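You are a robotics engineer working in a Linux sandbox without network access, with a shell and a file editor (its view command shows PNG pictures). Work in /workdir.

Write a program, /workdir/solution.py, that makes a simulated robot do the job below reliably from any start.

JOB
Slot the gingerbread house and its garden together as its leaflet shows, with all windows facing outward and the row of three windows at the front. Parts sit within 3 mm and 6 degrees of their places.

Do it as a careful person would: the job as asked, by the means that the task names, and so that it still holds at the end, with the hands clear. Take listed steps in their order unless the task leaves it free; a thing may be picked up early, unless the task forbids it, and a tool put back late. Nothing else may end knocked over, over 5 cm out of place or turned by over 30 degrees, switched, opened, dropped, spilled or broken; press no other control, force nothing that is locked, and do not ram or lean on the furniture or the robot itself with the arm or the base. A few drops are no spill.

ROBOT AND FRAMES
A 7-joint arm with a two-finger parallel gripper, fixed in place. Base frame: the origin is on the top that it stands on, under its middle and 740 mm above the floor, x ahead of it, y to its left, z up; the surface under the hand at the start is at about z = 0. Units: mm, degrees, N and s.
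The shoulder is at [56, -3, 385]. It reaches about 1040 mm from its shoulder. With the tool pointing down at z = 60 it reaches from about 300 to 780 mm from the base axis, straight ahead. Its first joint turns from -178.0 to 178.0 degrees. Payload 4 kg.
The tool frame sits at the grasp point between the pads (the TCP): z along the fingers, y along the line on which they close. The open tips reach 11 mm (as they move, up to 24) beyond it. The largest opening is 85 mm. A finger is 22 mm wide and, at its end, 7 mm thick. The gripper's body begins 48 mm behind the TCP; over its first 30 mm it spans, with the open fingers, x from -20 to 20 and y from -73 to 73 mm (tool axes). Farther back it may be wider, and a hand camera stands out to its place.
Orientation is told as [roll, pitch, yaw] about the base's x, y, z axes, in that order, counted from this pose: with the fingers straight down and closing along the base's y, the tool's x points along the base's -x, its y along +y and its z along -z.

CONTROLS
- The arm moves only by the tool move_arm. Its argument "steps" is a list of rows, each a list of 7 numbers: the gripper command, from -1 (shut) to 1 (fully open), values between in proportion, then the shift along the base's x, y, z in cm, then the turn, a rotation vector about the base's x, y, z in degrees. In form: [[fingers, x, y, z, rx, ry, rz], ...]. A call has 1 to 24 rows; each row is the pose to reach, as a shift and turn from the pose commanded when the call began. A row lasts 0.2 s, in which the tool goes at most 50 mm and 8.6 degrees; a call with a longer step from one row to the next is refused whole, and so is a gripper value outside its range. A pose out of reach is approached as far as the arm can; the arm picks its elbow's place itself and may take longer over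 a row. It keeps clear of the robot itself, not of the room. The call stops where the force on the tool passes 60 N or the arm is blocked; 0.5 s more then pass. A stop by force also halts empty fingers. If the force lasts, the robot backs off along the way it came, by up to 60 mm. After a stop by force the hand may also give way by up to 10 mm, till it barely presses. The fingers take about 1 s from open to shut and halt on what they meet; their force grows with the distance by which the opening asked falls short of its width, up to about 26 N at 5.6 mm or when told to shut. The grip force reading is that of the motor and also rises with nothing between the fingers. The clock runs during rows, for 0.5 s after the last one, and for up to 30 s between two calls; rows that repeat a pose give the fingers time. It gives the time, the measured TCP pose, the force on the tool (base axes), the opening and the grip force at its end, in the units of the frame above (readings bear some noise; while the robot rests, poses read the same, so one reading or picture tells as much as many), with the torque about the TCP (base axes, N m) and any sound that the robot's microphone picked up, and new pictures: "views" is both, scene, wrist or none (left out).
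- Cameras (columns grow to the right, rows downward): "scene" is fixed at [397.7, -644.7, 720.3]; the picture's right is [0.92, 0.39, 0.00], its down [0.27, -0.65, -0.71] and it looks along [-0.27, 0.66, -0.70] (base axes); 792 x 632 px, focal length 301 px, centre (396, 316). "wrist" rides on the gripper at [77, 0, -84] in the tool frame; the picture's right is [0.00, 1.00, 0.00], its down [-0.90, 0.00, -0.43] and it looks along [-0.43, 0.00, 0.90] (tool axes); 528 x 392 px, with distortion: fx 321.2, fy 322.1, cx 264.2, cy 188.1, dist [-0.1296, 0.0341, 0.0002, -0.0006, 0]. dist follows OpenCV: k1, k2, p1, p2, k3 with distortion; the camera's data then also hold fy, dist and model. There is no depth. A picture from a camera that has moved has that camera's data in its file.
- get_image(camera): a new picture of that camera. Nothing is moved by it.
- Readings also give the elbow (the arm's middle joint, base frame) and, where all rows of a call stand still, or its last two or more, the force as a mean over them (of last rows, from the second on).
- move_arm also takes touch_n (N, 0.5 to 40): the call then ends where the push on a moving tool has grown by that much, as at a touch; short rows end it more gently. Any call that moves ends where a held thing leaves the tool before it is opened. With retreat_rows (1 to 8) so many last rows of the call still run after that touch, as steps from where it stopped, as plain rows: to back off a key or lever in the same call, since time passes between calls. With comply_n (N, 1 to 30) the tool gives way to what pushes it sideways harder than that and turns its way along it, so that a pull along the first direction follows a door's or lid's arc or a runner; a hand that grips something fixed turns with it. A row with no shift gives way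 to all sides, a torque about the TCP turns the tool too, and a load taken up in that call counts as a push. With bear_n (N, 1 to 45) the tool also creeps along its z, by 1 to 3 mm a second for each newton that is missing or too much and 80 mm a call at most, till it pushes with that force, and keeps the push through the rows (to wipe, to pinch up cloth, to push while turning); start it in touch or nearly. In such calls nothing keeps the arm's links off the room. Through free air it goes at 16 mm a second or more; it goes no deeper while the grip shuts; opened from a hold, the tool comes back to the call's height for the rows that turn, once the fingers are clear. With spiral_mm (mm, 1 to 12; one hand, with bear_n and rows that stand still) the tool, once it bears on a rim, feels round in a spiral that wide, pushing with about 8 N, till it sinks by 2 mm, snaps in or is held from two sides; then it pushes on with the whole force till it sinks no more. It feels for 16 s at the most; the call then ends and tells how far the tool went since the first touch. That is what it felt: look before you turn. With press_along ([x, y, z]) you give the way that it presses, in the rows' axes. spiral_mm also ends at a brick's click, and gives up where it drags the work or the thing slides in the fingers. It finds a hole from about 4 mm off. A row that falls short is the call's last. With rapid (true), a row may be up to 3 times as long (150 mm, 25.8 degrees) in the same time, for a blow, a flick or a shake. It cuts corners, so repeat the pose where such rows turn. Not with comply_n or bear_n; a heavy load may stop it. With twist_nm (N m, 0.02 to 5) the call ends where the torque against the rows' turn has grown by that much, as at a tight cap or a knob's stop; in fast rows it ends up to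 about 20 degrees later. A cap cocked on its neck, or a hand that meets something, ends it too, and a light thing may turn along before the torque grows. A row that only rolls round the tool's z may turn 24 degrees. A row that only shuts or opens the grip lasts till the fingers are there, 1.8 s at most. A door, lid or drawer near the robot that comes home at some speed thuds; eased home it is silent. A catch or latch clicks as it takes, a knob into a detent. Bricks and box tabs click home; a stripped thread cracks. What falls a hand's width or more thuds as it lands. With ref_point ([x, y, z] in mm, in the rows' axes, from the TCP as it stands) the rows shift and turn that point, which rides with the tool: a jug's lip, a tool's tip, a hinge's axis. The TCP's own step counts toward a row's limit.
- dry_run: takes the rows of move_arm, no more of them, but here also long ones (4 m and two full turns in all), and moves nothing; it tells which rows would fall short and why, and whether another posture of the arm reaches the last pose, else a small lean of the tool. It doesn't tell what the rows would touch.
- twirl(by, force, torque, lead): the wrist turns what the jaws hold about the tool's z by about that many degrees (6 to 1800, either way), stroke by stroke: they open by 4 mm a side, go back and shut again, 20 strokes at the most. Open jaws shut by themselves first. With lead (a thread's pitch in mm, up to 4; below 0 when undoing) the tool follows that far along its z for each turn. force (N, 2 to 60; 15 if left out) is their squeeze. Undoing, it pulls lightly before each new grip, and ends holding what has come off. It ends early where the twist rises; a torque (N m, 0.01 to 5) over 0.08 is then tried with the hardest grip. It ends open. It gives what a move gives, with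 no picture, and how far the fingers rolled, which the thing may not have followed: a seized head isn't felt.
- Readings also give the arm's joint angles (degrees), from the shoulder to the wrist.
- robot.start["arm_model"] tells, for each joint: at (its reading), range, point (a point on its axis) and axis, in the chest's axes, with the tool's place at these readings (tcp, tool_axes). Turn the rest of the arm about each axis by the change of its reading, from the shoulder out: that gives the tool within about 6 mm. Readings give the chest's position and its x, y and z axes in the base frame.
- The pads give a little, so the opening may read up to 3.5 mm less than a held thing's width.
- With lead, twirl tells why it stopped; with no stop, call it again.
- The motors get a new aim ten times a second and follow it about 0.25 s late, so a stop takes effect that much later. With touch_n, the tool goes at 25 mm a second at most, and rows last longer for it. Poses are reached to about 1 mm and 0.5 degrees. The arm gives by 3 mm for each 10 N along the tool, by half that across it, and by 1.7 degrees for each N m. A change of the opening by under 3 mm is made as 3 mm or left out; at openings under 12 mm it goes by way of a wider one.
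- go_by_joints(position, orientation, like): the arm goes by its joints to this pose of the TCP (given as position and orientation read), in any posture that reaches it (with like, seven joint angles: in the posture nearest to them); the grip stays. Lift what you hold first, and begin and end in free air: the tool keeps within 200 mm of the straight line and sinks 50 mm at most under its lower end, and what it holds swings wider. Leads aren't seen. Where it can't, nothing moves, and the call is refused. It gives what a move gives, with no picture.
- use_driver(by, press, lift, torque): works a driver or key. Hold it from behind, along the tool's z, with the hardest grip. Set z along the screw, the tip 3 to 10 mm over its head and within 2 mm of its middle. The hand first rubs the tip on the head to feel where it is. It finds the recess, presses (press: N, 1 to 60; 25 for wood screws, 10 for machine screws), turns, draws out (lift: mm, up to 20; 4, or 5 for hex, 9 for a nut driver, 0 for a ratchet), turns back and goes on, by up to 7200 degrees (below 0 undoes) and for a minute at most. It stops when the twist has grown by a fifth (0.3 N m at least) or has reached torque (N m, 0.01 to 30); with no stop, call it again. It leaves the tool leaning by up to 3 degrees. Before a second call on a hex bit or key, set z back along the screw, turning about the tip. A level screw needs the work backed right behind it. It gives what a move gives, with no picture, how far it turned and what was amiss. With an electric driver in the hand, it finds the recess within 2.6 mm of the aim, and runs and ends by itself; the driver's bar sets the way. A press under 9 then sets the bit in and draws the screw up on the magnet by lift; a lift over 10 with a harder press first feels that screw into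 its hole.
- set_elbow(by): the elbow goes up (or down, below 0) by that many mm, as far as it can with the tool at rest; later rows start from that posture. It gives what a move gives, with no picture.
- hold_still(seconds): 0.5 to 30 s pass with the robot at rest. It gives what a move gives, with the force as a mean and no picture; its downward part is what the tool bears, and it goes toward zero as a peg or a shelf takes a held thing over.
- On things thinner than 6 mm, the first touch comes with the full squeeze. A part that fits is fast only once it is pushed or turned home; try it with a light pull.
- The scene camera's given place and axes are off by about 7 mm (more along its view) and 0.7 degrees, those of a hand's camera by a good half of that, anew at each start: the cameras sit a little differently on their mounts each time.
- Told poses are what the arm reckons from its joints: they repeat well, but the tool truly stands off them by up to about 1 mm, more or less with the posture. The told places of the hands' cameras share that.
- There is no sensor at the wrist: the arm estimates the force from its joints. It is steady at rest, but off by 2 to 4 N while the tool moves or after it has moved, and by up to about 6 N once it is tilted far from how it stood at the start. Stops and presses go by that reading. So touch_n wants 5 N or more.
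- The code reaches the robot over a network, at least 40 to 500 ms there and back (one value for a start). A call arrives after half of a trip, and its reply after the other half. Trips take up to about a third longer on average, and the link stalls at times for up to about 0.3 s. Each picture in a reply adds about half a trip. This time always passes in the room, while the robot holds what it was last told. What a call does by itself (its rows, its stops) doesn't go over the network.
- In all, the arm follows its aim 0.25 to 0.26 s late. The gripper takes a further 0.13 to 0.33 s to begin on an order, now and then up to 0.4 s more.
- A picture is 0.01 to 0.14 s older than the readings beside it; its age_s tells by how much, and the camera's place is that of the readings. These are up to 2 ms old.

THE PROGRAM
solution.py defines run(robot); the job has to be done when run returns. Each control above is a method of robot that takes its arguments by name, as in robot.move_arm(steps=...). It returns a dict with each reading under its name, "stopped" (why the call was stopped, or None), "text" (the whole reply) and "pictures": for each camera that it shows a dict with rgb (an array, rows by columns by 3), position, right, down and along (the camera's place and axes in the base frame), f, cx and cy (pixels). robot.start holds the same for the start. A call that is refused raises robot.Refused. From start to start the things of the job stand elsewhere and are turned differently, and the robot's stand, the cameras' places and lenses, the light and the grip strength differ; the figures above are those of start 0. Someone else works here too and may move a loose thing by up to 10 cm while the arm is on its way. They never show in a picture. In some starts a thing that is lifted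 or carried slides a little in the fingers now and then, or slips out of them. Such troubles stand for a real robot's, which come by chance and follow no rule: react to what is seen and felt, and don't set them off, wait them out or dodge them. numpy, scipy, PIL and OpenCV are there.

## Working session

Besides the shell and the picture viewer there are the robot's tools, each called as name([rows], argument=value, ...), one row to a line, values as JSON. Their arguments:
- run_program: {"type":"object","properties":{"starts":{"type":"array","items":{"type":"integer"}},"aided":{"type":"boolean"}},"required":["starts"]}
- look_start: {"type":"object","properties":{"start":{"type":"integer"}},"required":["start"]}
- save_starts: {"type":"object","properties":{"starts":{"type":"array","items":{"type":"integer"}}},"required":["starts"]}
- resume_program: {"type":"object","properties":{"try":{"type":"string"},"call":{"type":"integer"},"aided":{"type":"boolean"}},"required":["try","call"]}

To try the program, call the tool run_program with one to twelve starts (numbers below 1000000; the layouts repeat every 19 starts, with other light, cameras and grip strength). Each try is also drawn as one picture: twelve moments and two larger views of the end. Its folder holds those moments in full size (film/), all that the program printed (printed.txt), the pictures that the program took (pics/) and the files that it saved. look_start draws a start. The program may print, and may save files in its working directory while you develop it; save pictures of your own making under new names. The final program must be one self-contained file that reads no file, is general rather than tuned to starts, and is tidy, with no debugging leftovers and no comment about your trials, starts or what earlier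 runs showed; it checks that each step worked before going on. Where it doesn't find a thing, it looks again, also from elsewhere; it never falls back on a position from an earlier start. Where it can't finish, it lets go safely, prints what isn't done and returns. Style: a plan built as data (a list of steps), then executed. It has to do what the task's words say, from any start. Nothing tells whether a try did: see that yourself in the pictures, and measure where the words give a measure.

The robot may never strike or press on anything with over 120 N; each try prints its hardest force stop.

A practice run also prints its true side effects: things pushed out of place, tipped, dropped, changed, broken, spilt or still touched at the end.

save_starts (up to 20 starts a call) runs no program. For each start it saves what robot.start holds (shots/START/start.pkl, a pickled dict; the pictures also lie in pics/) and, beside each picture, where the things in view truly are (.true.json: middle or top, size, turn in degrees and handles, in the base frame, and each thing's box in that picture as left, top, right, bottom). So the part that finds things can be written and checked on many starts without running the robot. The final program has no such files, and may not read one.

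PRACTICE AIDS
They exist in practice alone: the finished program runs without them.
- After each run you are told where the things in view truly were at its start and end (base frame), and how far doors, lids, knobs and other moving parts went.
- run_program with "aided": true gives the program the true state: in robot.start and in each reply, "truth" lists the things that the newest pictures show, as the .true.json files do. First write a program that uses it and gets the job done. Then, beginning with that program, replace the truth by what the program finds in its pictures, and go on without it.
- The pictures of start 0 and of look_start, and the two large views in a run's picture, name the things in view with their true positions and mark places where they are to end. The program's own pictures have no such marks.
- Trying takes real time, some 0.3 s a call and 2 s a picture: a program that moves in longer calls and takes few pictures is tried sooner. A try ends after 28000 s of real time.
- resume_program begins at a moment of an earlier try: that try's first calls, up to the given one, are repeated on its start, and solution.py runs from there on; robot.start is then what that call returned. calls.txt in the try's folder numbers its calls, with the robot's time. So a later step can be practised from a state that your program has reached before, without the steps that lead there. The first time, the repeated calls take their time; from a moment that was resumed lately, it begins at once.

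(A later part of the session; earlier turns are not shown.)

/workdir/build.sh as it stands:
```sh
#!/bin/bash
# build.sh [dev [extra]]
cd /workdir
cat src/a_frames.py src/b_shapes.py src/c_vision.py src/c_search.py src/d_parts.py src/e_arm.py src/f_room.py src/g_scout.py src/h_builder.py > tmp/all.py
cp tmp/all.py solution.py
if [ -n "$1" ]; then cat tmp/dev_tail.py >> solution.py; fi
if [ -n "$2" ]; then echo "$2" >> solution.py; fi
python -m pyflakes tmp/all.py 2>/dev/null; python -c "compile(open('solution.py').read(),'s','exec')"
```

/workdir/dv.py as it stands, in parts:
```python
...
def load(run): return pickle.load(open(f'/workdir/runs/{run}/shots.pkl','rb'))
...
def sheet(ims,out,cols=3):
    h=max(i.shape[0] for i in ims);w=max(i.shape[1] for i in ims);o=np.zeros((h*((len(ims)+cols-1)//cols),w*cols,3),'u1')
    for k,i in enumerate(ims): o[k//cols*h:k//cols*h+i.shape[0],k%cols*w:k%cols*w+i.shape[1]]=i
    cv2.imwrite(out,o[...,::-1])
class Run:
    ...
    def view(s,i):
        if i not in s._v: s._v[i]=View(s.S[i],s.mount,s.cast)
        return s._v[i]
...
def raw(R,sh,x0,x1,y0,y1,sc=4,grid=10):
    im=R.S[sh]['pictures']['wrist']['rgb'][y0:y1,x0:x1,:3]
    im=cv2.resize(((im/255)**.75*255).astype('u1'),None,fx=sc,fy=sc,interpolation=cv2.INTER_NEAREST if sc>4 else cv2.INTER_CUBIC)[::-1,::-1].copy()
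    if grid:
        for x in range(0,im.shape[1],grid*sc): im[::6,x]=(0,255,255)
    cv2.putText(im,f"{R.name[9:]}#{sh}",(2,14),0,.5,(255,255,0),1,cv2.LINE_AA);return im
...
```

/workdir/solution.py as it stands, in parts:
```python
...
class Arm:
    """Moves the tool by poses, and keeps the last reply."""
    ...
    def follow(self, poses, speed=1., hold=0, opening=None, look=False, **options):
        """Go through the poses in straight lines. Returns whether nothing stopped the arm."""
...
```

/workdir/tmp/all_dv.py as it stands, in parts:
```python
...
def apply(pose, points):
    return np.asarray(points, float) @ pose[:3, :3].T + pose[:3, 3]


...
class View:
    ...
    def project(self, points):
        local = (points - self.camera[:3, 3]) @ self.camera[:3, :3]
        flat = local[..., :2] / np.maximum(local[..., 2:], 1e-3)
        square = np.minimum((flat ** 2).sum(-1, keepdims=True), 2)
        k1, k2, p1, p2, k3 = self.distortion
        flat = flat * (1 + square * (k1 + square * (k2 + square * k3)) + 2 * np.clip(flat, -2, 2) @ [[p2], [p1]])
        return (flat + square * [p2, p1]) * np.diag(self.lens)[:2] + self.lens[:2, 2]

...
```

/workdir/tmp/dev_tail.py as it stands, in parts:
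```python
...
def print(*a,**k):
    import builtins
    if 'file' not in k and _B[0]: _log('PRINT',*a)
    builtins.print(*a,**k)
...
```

```bash
cd /workdir && python - <<'E'
exec(open('/workdir/dv.py').read())
r=Run('046_start83');ims=[]
for sh in (249,250,254,255,256,257): ims.append(raw(r,sh,184,344,130,290,sc=3,grid=0))
for sh in (258,259,262):
    f=[f for f in r.fits if f['kind']=='lamp' and sh in f['shots']][0];v=r.view(sh);c=v.project(apply(f['pose'],(0,0,55))).astype(int)
    ims.append(raw(r,sh,c[0]-60,c[0]+60,max(0,c[1]-60),c[1]+60,sc=4,grid=0))
sheet(ims,'tmp/sh.png',3)
E
grep -h "squeeze" runs/0[234]*/dev.txt | grep " 20.5$" | awk '{print $3,$4,$5,$7}' | sort -n | awk '{printf "%s | ",$0}'
```

```text
(no output)
```

View /workdir/tmp/sh.png

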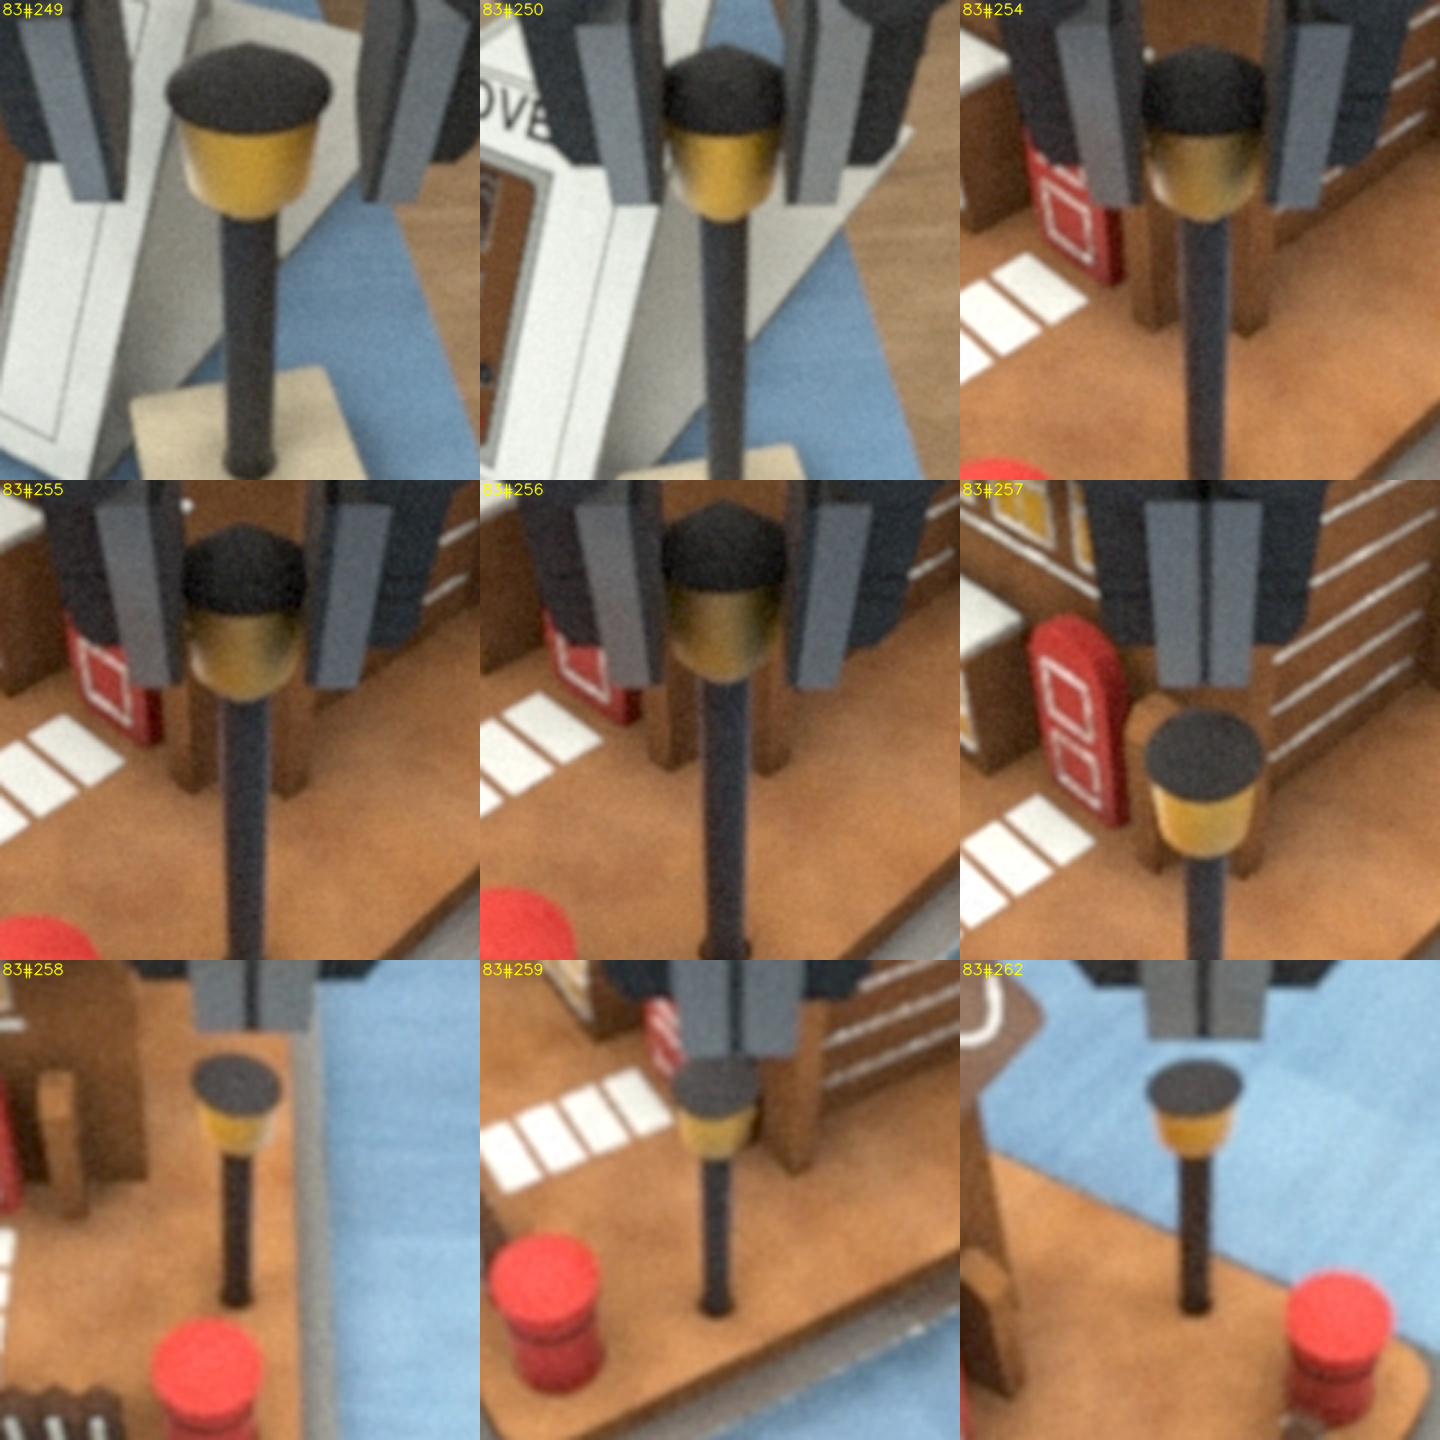

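```bash
cd /workdir && python - <<'E'
import pickle,glob,numpy as np,collections
log=pickle.load(open('runs/046_start83/log.pkl','rb'));print(log[609][2]['text'][:400],log[609][2]['stopped'],[l[2]['time_s'] for l in log[608:611]])
D=collections.defaultdict(list)
for f in sorted(glob.glob('runs/0[234]*/log.pkl')):
    if int(f[5:8])<23: continue
    log=pickle.load(open(f,'rb'))
    for (n0,k0,o0),(n,k,o) in zip(log,log[1:]):
        if n=='move_arm' and len(k['steps'])==5 and not np.any(np.round(np.array(k['steps'])[:,1:],6)):
            cmd=(k['steps'][0][0]+1)/2*85.2
            if 1<cmd<o0['width']-4: D[round(cmd,1)].append((o['grasp_force'],o['width']-cmd,o['time_s']-o0['time_s'],f[5:8]+f[14:-8]))
for c in sorted(D):
    a=np.array([d[:3] for d in D[c]])
    if len(a)>3: print(c,len(a),'F',np.percentile(a[:,0],[0,5,50,95,99,100]).round(1),'err',np.percentile(a[:,1],[0,5,50,95,100]).round(1),[d for d in D[c] if d[0]>6.5 or d[1]>2.6][:4])
E
```

```text
time_s: 1207.7
position: [-293.7, 574.0, 111.0]
orientation: [0.0, -19.5, -141.9]
wrist_force: [-1.8, -1.2, -1.4]
mean force: [-1.84, -1.34, -1.21]
moment: [0.0, -0.18, 0.07]
width: 20.7
grasp_force: 0.0
joint angles: [107.8, 73.4, -19.1, 38.5, -0.7, 73.9, -75.9]
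elbow: [-56.9, 385.1, 507.0]
joints allow a turn about the tool's z of: [10.0, -270.0]
chest position: [-0.2, 0.0, 384.7]
chest axes: [[ None [1205.0, 1207.7, 1209.4]
7.1 7 F [2.2 2.2 3.  3.8 4.  4. ] err [0.8 0.8 0.9 0.9 0.9] []
7.2 531 F [0.  0.  3.5 5.4 6.  6.4] err [0.  0.4 0.8 0.9 1.2] []
7.3 789 F [ 0.   0.   0.1  0.6  2.8 15.8] err [0.4 0.6 0.7 0.8 1.2] [(15.8, 0.6999999999999984, 2.3999999999999773, '02332')]
11.2 89 F [0.1 1.1 1.9 2.6 2.9 3.1] err [0.3 0.3 0.8 1.  1. ] []
17.0 44 F [0.  2.3 4.  5.  5.1 5.1] err [-0.3  1.7  2.2  2.3  3.7] [(0.0, 3.6999999999999993, 2.7000000000000455, '04683')]
19.1 49 F [1.1 1.2 1.7 2.5 2.7 2.7] err [0.3 0.4 0.5 0.7 0.7] []
22.1 46 F [2.9 3.1 4.2 5.4 5.8 5.9] err [1.4 1.4 1.9 2.  2. ] []
26.0 8 F [0.9 1.  1.4 2.  2.1 2.1] err [0.2 0.2 0.4 0.8 0.9] []
26.1 86 F [0.1 0.5 1.4 2.1 2.3 2.3] err [0.1 0.1 0.4 0.8 0.9] []
30.1 13 F [0.1 0.7 2.  3.4 3.4 3.4] err [0.2 0.3 0.6 0.8 0.9] []
31.0 21 F [0.8 1.  1.6 2.1 2.2 2.2] err [0.2 0.4 0.6 0.7 1. ] []
31.1 125 F [0.3 0.7 1.5 2.2 2.4 2.6] err [0.3 0.4 0.5 0.9 1. ] []
37.1 15 F [0.  0.5 1.1 2.  2.4 2.5] err [0.  0.1 0.5 0.7 0.9] []
```

```bash
cd /workdir && for s in 102 1059 1136 1082; do awk '/choose lamp/,0' runs/046_start$s/dev.txt | sed -n '4,6p' | cut -c1-150; done
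cat > tmp/probe.py <<'E'

def run(robot):
    arm=Arm(robot);out=[]
    for cmd in (20.5,20,19.5,19,18.5,18,17.5,17):
        s=f'{cmd}:'
        for k in range(4):
            arm.follow([],hold=5,opening=cmd);F=[arm.reply['grasp_force']]
            for _ in range(2): arm.follow([],hold=1);F.append(arm.reply['grasp_force'])
            s+=f" {arm.reply['width']}/{np.mean(F):.1f}"
            arm.follow([],hold=3,opening=30.5)
        print(s)
E
./build.sh && cat tmp/probe.py >> solution.py
```

```text
[656|239|1216]   track lamp0.76/135 [ 0.22 -0.46  0.76 -0.18 -0.22 -0.16]
[657|239|1219]   squeeze 3.5 2.3 19.2 tilt 20 20.5
[658|240|1220]   held lamp0.81/118 [-0.17  0.04 -0.19  0.1   0.15 -0.01] F 3.9 h 18.4 Wz -1.4
[570|234|1260]   track lamp0.89/118 [-0.22  0.13 -0.37 -0.43 -0.51 -0.52]
[571|234|1263]   squeeze 3.5 5.0 19.2 tilt 9 20.5
[572|235|1264]   held lamp0.92/103 [-0.88  0.22  0.17 -0.1   0.52 -0.09] F 5.4 h 17.1 Wz 0.8
[590|223|1140]   track lamp0.80/110 [-0.39  0.48  0.34 -0.07 -0.2   0.27]
[591|223|1143]   squeeze 3.5 3.0 19.2 tilt 0 20.5
[592|224|1144]   held lamp0.71/94 [ 0.02 -0.24 -0.11 -0.02 -0.11 -0.09] F 2.7 h 17.2 Wz -0.9
[634|229|1249]   track lamp0.84/141 [ 0.25 -0.76  0.61 -0.08 -0.01 -1.09]
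[635|229|1251]   squeeze 3.5 2.5 19.2 tilt 20 20.5
[636|230|1253]   held lamp0.64/123 [ 0.02 -0.11  0.06  0.05 -0.26  0.03] F 3.6 h 17.3 Wz -1.5
```

resume_program(try="046_start1059", call=570, aided=true)

```text
start 1059: the program ran to its end; ended at 1449 s after 128 calls; force stops 0; side effects: none; picture: runs/047_start1059/film.png
truly, at the start (base frame, mm): gingerbread base middle [331.0, 289.0, 12.0], turned 86.0 degrees; gingerbread gable middle [256.0, -133.0, 95.0], turned 83.0 degrees; gingerbread gable middle [275.0, 22.0, 95.0], turned 83.0 degrees; gingerbread front wall middle [350.0, -147.0, 60.0], turned 83.0 degrees; gingerbread back wall middle [369.0, 12.0, 60.0], turned 83.0 degrees; gingerbread roof middle [356.0, 524.0, 14.0], turned 94.0 degrees; chimney stack middle [484.0, 484.0, 15.0], turned 70.0 degrees; wafer chimney pot middle [313.0, 633.0, 15.0], turned 104.0 degrees; biscuit railing middle [511.0, -186.0, 24.0], turned 83.0 degrees; gingerbread roof middle [216.0, 560.0, 14.0], turned 88.0 degrees; chimney stack middle [533.0, 286.0, 15.0], turned 1.0 degrees; wafer chimney pot middle [462.0, 626.0, 15.0], turned 105.0 degrees; biscuit railing middle [523.0, -87.0, 24.0], turned 83.0 degrees; iced biscuit door middle [535.0, 12.0, 39.0], turned 83.0 degrees; gingerbread bay window middle [495.0, 696.0, 28.0], turned 17.0 degrees; tree trunk biscuit middle [442.0, -133.0, 43.0], turned 83.0 degrees
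truly, at the end (base frame, mm): gingerbread base middle [331.0, 289.0, 12.0], turned 86.0 degrees; gingerbread gable middle [287.0, 238.0, 102.0], turned 176.0 degrees; gingerbread gable middle [295.0, 346.0, 102.0], turned -4.0 degrees; gingerbread back wall middle [243.0, 297.0, 79.0], turned -94.0 degrees; gingerbread roof middle [250.0, 296.0, 161.0], turned -94.0 degrees; liquorice lamp post middle [278.0, 722.0, 55.0], turned 79.0 degrees; sweet block middle [327.0, 718.0, 9.0], turned 85.0 degrees; gingerbread house leaflet middle [28.0, 475.0, 133.0], turned 90.0 degrees
20.5: 20.8/0.1 20.8/0.1 20.8/0.1 20.8/0.0
20: 20.0/0.0 20.0/0.1 20.0/0.1 20.0/0.1
19.5: 20.0/0.1 19.6/1.0 19.6/0.6 19.6/0.2
19: 19.6/0.3 19.2/1.7 19.2/1.1 19.2/0.3
18.5: 19.2/2.5 19.2/1.1 19.2/2.7 19.2/1.6
18: 19.2/2.7 18.8/3.4 18.4/0.1 18.4/0.1
17.5: 18.0/1.7 18.0/0.9 18.0/0.6 18.0/2.0
17: 17.6/3.2 18.0/1.5 18.0/2.8 18.0/1.7
```

```bash
cd /workdir && awk '/choose pillar/,/ENTER/' runs/046_start1059/dev.txt | cut -c1-150
cat > tmp/probe.py <<'E'

def run(robot):
    arm=Arm(robot);out=[]
    for cmd in (24.5,24,23.6,23.2,22.8,22.4,22.1,20):
        s=f'{cmd}:'
        for k in range(4):
            arm.follow([],hold=5,opening=cmd);F=[arm.reply['grasp_force']]
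            for _ in range(2): arm.follow([],hold=1);F.append(arm.reply['grasp_force'])
            s+=f" {arm.reply['width']}/{np.mean(F):.1f}"
            arm.follow([],hold=3,opening=31.4)
        print(s)
E
./build.sh && cat tmp/probe.py >> solution.py
```

```text
[539|221|1176] choose pillar box [189.61 741.54 117.86] 0.3s
[542|222|1184]   track pilla0.98/64 [-0.53  0.08  0.11  0.18 -0.41  3.11]
[545|223|1190]   track pilla0.94/108 [ 0.74  0.71  0.87 -0.17  0.48 -1.8 ]
[546|224|1193]   track pilla0.81/152 [-0.29 -0.41  0.04 -0.18  0.32 -1.05]
[547|224|1195]   squeeze 1.3 5.9 24.0 tilt 21 23.4
[548|225|1197]   held pilla0.83/136 [ 0.1  -0.04  0.04 -0.45 -0.16 -0.19] F 5.5 h 13.5 Wz 0.5
[552|226|1209]   held pilla0.64/136 [ 0.24 -0.    0.02 -0.31 -0.43 -0.21] F 5.9 h 44.5 Wz 2.3
[552|226|1209]   seat base0.82/381 off [ 0.19 -0.68 44.9  -0.32 -0.02 -0.21]
[553|227|1211]   held pilla0.60/137 [ 0.52 -0.07  0.13 -0.47 -0.62  0.11] F 5.9 h 14.6 Wz 1.7
[553|227|1211]   seat base0.73/391 off [ 0.8   0.4  14.01 -0.03 -0.49  0.53]
[554|228|1213]   held pilla0.61/137 [ 0.57  0.02  0.23 -0.29 -0.55  0.13] F 5.4 h 14.7 Wz 1.3
[554|228|1213]   seat base0.76/391 off [-0.42  0.11 14.72  0.12 -0.48  0.57]
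[555|229|1215]   held pilla0.59/120 [ 0.4   0.06  0.21 -0.26 -0.4  -0.02] F 5.9 h 7.6 Wz 1.1 best 0.73 [ 0.77  0.09 -1.15 -0.15 -2.76  0.19]
[556|230|1217]   held pilla0.61/112 [ 0.42  0.15  0.03 -0.09 -0.69 -0.15] F 5.6 h 0.6 Wz 2.8
[556|230|1217]   ENTER True
```

```bash
cd /workdir && cat src/d_parts.py && tail -40 solution.py
```

```text
# ---------------------------------------------------------------- the parts and the plan

@dataclass(eq=False)
class Hold:
    """A way to hold a part, in the part's own axes."""
    point: tuple            # where the lowest corners of the pads come
    across: np.ndarray      # the line on which the fingers close
    width: float
    bite: float             # how far the opening asked lies under the width: little, since biscuits dent
    tilts: range = range(-40, 51, 10)
    play: float = 8         # how much wider the fingers are opened
    hover: float = 65       # how far above its grasp the tool stops to look
    force: float = 1.1      # the least grip force that keeps it from turning
    depth: float = None     # for a part that lies on its side: how far the pads reach past its axis towards the table

    @property
    def opening(self):
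        return self.width + self.play

    def grasp(self, side, tilt):
        """The tool's pose on the part. With a tilt above 0 the camera goes down."""
        lean = frame((0, 0, 0), side * np.cross(Z, self.across), -Z) @ turn(-tilt * Y)
        below, beside = 11 * abs(lean[2, [0, 2]])
        onward = (self.depth - beside if self.depth else 0) * unit(lean[:3, 2] * (1, 1, 0))
        return shift(self.point + below * Z + onward) @ lean @ shift(-fingertip(self.width) * Z)


@dataclass
class Kind:
    holds: list = field(default_factory=list)
    likeness: int = 1       # in how many turns about its upright axis it looks the same
    holder: str = None      # what it stands in, if not on the table
    squarish: bool = False  # whether it can be mistaken for itself turned by a quarter
    trims: tuple = ()       # where only the trim tells its front from its back: the kinds that share its outline
    raising: list = ()      # the holds by which it can be stood up after a fall
    lies: float = 90        # how far it is tilted where it lies


def by_faces(height, x=0, **options):
    return Hold((x, 0, height), Y, 8, .7, **options)


def aslant(height, width, depth, across=X):
    """A hold on a fallen part. With the tool about half way between its top and its side, it can also stand."""
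    return Hold((0, 0, height), across, width, .8, (-90, -65, -55, -45, 35, 45, 70, 90), depth=depth)


WALLS = ('back_wall', 'front_wall')
KINDS = dict(
    base=Kind(), rack=Kind(), strip=Kind(likeness=2), leaflet=Kind(),
    bay=Kind([Hold((0, 0, 35), Y, 20, .9), Hold((0, 0, 35), X, 38, .9)], trims=('bay',),
             raising=[aslant(18, 38, 8), aslant(18, 20, 17, Y)]),
    door=Kind([by_faces(46)], 1, 'rack', trims=('door',), raising=[aslant(22, 28, 2.4)]),
    gable=Kind([by_faces(143)], 2, 'rack'),
    back_wall=Kind([by_faces(86)], 1, 'rack', trims=WALLS),
    front_wall=Kind([by_faces(86)], 1, 'rack', trims=WALLS),
    roof=Kind([Hold((0, -5, 10.5), X, 32, .9, hover=45, force=1.35)]),
    stack=Kind([Hold((0, 0, 13), X, 27, .9), Hold((0, 0, 15), Y, 31, .9)], 2, squarish=True,
               raising=[aslant(10, 27, 12), aslant(10, 31, 11, Y)], lies=85),
    pot=Kind([Hold((0, 0, 16), X, 12, .8)], 16, raising=[aslant(4, 12, 4.2)]),
    trunk=Kind([by_faces(49)], 2, 'rack', raising=[aslant(33, 53.5, 2.4)]),
    crown=Kind([by_faces(29, 18)], 2, 'rack', raising=[aslant(13, 53.4, 2.4)]),
    railing=Kind([by_faces(22, tilts=range(-10, 21, 10))], 2, 'rack', raising=[aslant(13, 49.8, 2.8)]),
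    pillar_box=Kind([Hold((0, 0, 31), X, 23.4, 1.3)], 16, raising=[aslant(10, 21.8, 9)], lies=88),
    lamp=Kind([Hold((0, 0, 79), X, 20.5, 3.5, range(-20, 21, 10), 10)], 16, 'strip',
              raising=[aslant(38, 9, 6)], lies=86),
)

# Where things can stand in their holders.
SLOTS = dict(rack=[shift(x, y, RACK_FLOOR) @ turn(yaw * Z)
                   for yaw, y, x in product((0, 180), GROOVES, range(-140, 141, 4))],
             strip=[shift(x, 0, RACK_FLOOR) for x in STRIP_HOLES])


@dataclass
class Step:
    """One part to put in. Its seat is told on the base, whose front is towards -y; the rest is told from the seat."""
    name: str
    kind: str
    seat: np.ndarray
    hosts: tuple = ()       # the earlier parts that carry it; without any, the base does
    marks: tuple = (14.3, 7.5)      # heights: the gate, where it is lined up, then those where its entry is checked
    way: tuple = ((0, 0, 45),)    # the points by which it comes to the gate
    span: float = 10        # how far its tabs or slots reach along x
    lean: float = 0         # how far it leans to the front as it goes in
    snug: float = 0         # if it sticks in its seat: the height below which it is in, to be pressed home from above

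    @property
    def approach(self):
        return self.way + ((0, 0, self.marks[0]),)

    @property
    def leaning(self):
        return shift(11.5 * Z) @ turn(self.lean * X) @ shift(-11.5 * Z)


def on_base(x, y, z, yaw=0):
    return shift(x, y, z) @ turn(yaw * Z)


def wall_step(name, kind, yaw):
    return Step(name, kind, on_base(0, 39, BASE_TOP, yaw) @ shift(-48 * Y), GABLES, (52.5, 44, 27, 19),
                ((0, -8, 140), (0, -4, 66)), 54)


def roof_step(name, yaw):
    seat = on_base(0, 39, 12.5, yaw) @ shift(0, -30.65, 139.25) @ turn(SLOPE * X)
    return Step(name, 'roof', seat, GABLES, way=((0, -4, 45),), span=54)


def railing_step(name, x):
    """A railing goes in leaning a little, which keeps the hand off the eaves."""
    return Step(name, 'railing', on_base(x, -97, 12.5), way=((0, -12, 60), (0, -2, 26)), span=15, lean=2.5)


GABLES = ('left gable', 'right gable')
PLAN = [
    Step('bay window', 'bay', on_base(-21, -25.5, 12), span=19),
    Step('door', 'door', on_base(26, -19.5, 12.5)),
    Step('left gable', 'gable', on_base(-54, 39, 12.5, 90), way=((0, 0, 75),), span=25),
    Step('right gable', 'gable', on_base(54, 39, 12.5, 90), way=((0, 0, 75),), span=25),
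    wall_step('back wall', 'back_wall', 180),
    wall_step('front wall', 'front_wall', 0),
    roof_step('back roof', 180),
    roof_step('front roof', 0),
    Step('left stack', 'stack', on_base(-54, 39, 177.6), ('left gable',), (16.5, 9.5), span=6),
    Step('right stack', 'stack', on_base(54, 39, 177.6), ('right gable',), (16.5, 9.5), span=6),
    Step('left pot', 'pot', on_base(-54, 39, 195.6), ('left stack',), (13.5, 6), span=0),
    Step('right pot', 'pot', on_base(54, 39, 195.6), ('right stack',), (13.5, 6), span=0),
    Step('trunk', 'trunk', on_base(-82, -59, 12), way=((-20, -20, 70), (0, 0, 34))),
    Step('crown', 'crown', on_base(-82, -59, 35.3, 90), ('trunk',), (55, 46, 22, 14), ((-15, 0, 75),), 4),
    railing_step('left railing', -20),
    railing_step('right railing', 48),
    Step('pillar box', 'pillar_box', on_base(94, -93, 12), span=0),
    Step('lamp post', 'lamp', on_base(100, -51, 12), span=0, snug=10),
]


            found = fit(views, part.shape, seat, (.4, .4, 2, 2, 2, 1.5), others, (6, 3, 2))
            if found.quality < .6:
                found = max(found, hunt(views, part.shape, seat @ shift(5 * Z), (3, 3, 6, 5, 5, 5), others),
                            key=lambda other: other.quality + .15 * (other is found))
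            if found.quality > .45:
                part.pose, off = found.pose, six_of(inv(seat) @ found.pose)
                if norm(off[:3]) < 2 and norm(off[3:]) < 4:
                    break
        if off is None:
            part.lost = True
            raise Trouble("it isn't in its place")
        return off

    def check(self, step, part):
        off = self.see_placed(step, part)
        if norm(off[:3]) > 2.8 or norm(off[3:]) > 5.5:
            raise Trouble("it doesn't sit in its place")
        self.placed[step.name] = part


def run(robot):
    builder = Builder(robot)
    try:
        builder.survey()
        for step in PLAN:
            builder.assemble(step)
    except (Trouble, robot.Refused) as trouble:
        print('Not done:', ', '.join(step.name for step in PLAN if step.name not in builder.placed), f'({trouble})')
    builder.withdraw()

def run(robot):
    arm=Arm(robot);out=[]
    for cmd in (24.5,24,23.6,23.2,22.8,22.4,22.1,20):
        s=f'{cmd}:'
        for k in range(4):
            arm.follow([],hold=5,opening=cmd);F=[arm.reply['grasp_force']]
            for _ in range(2): arm.follow([],hold=1);F.append(arm.reply['grasp_force'])
            s+=f" {arm.reply['width']}/{np.mean(F):.1f}"
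            arm.follow([],hold=3,opening=31.4)
        print(s)
```

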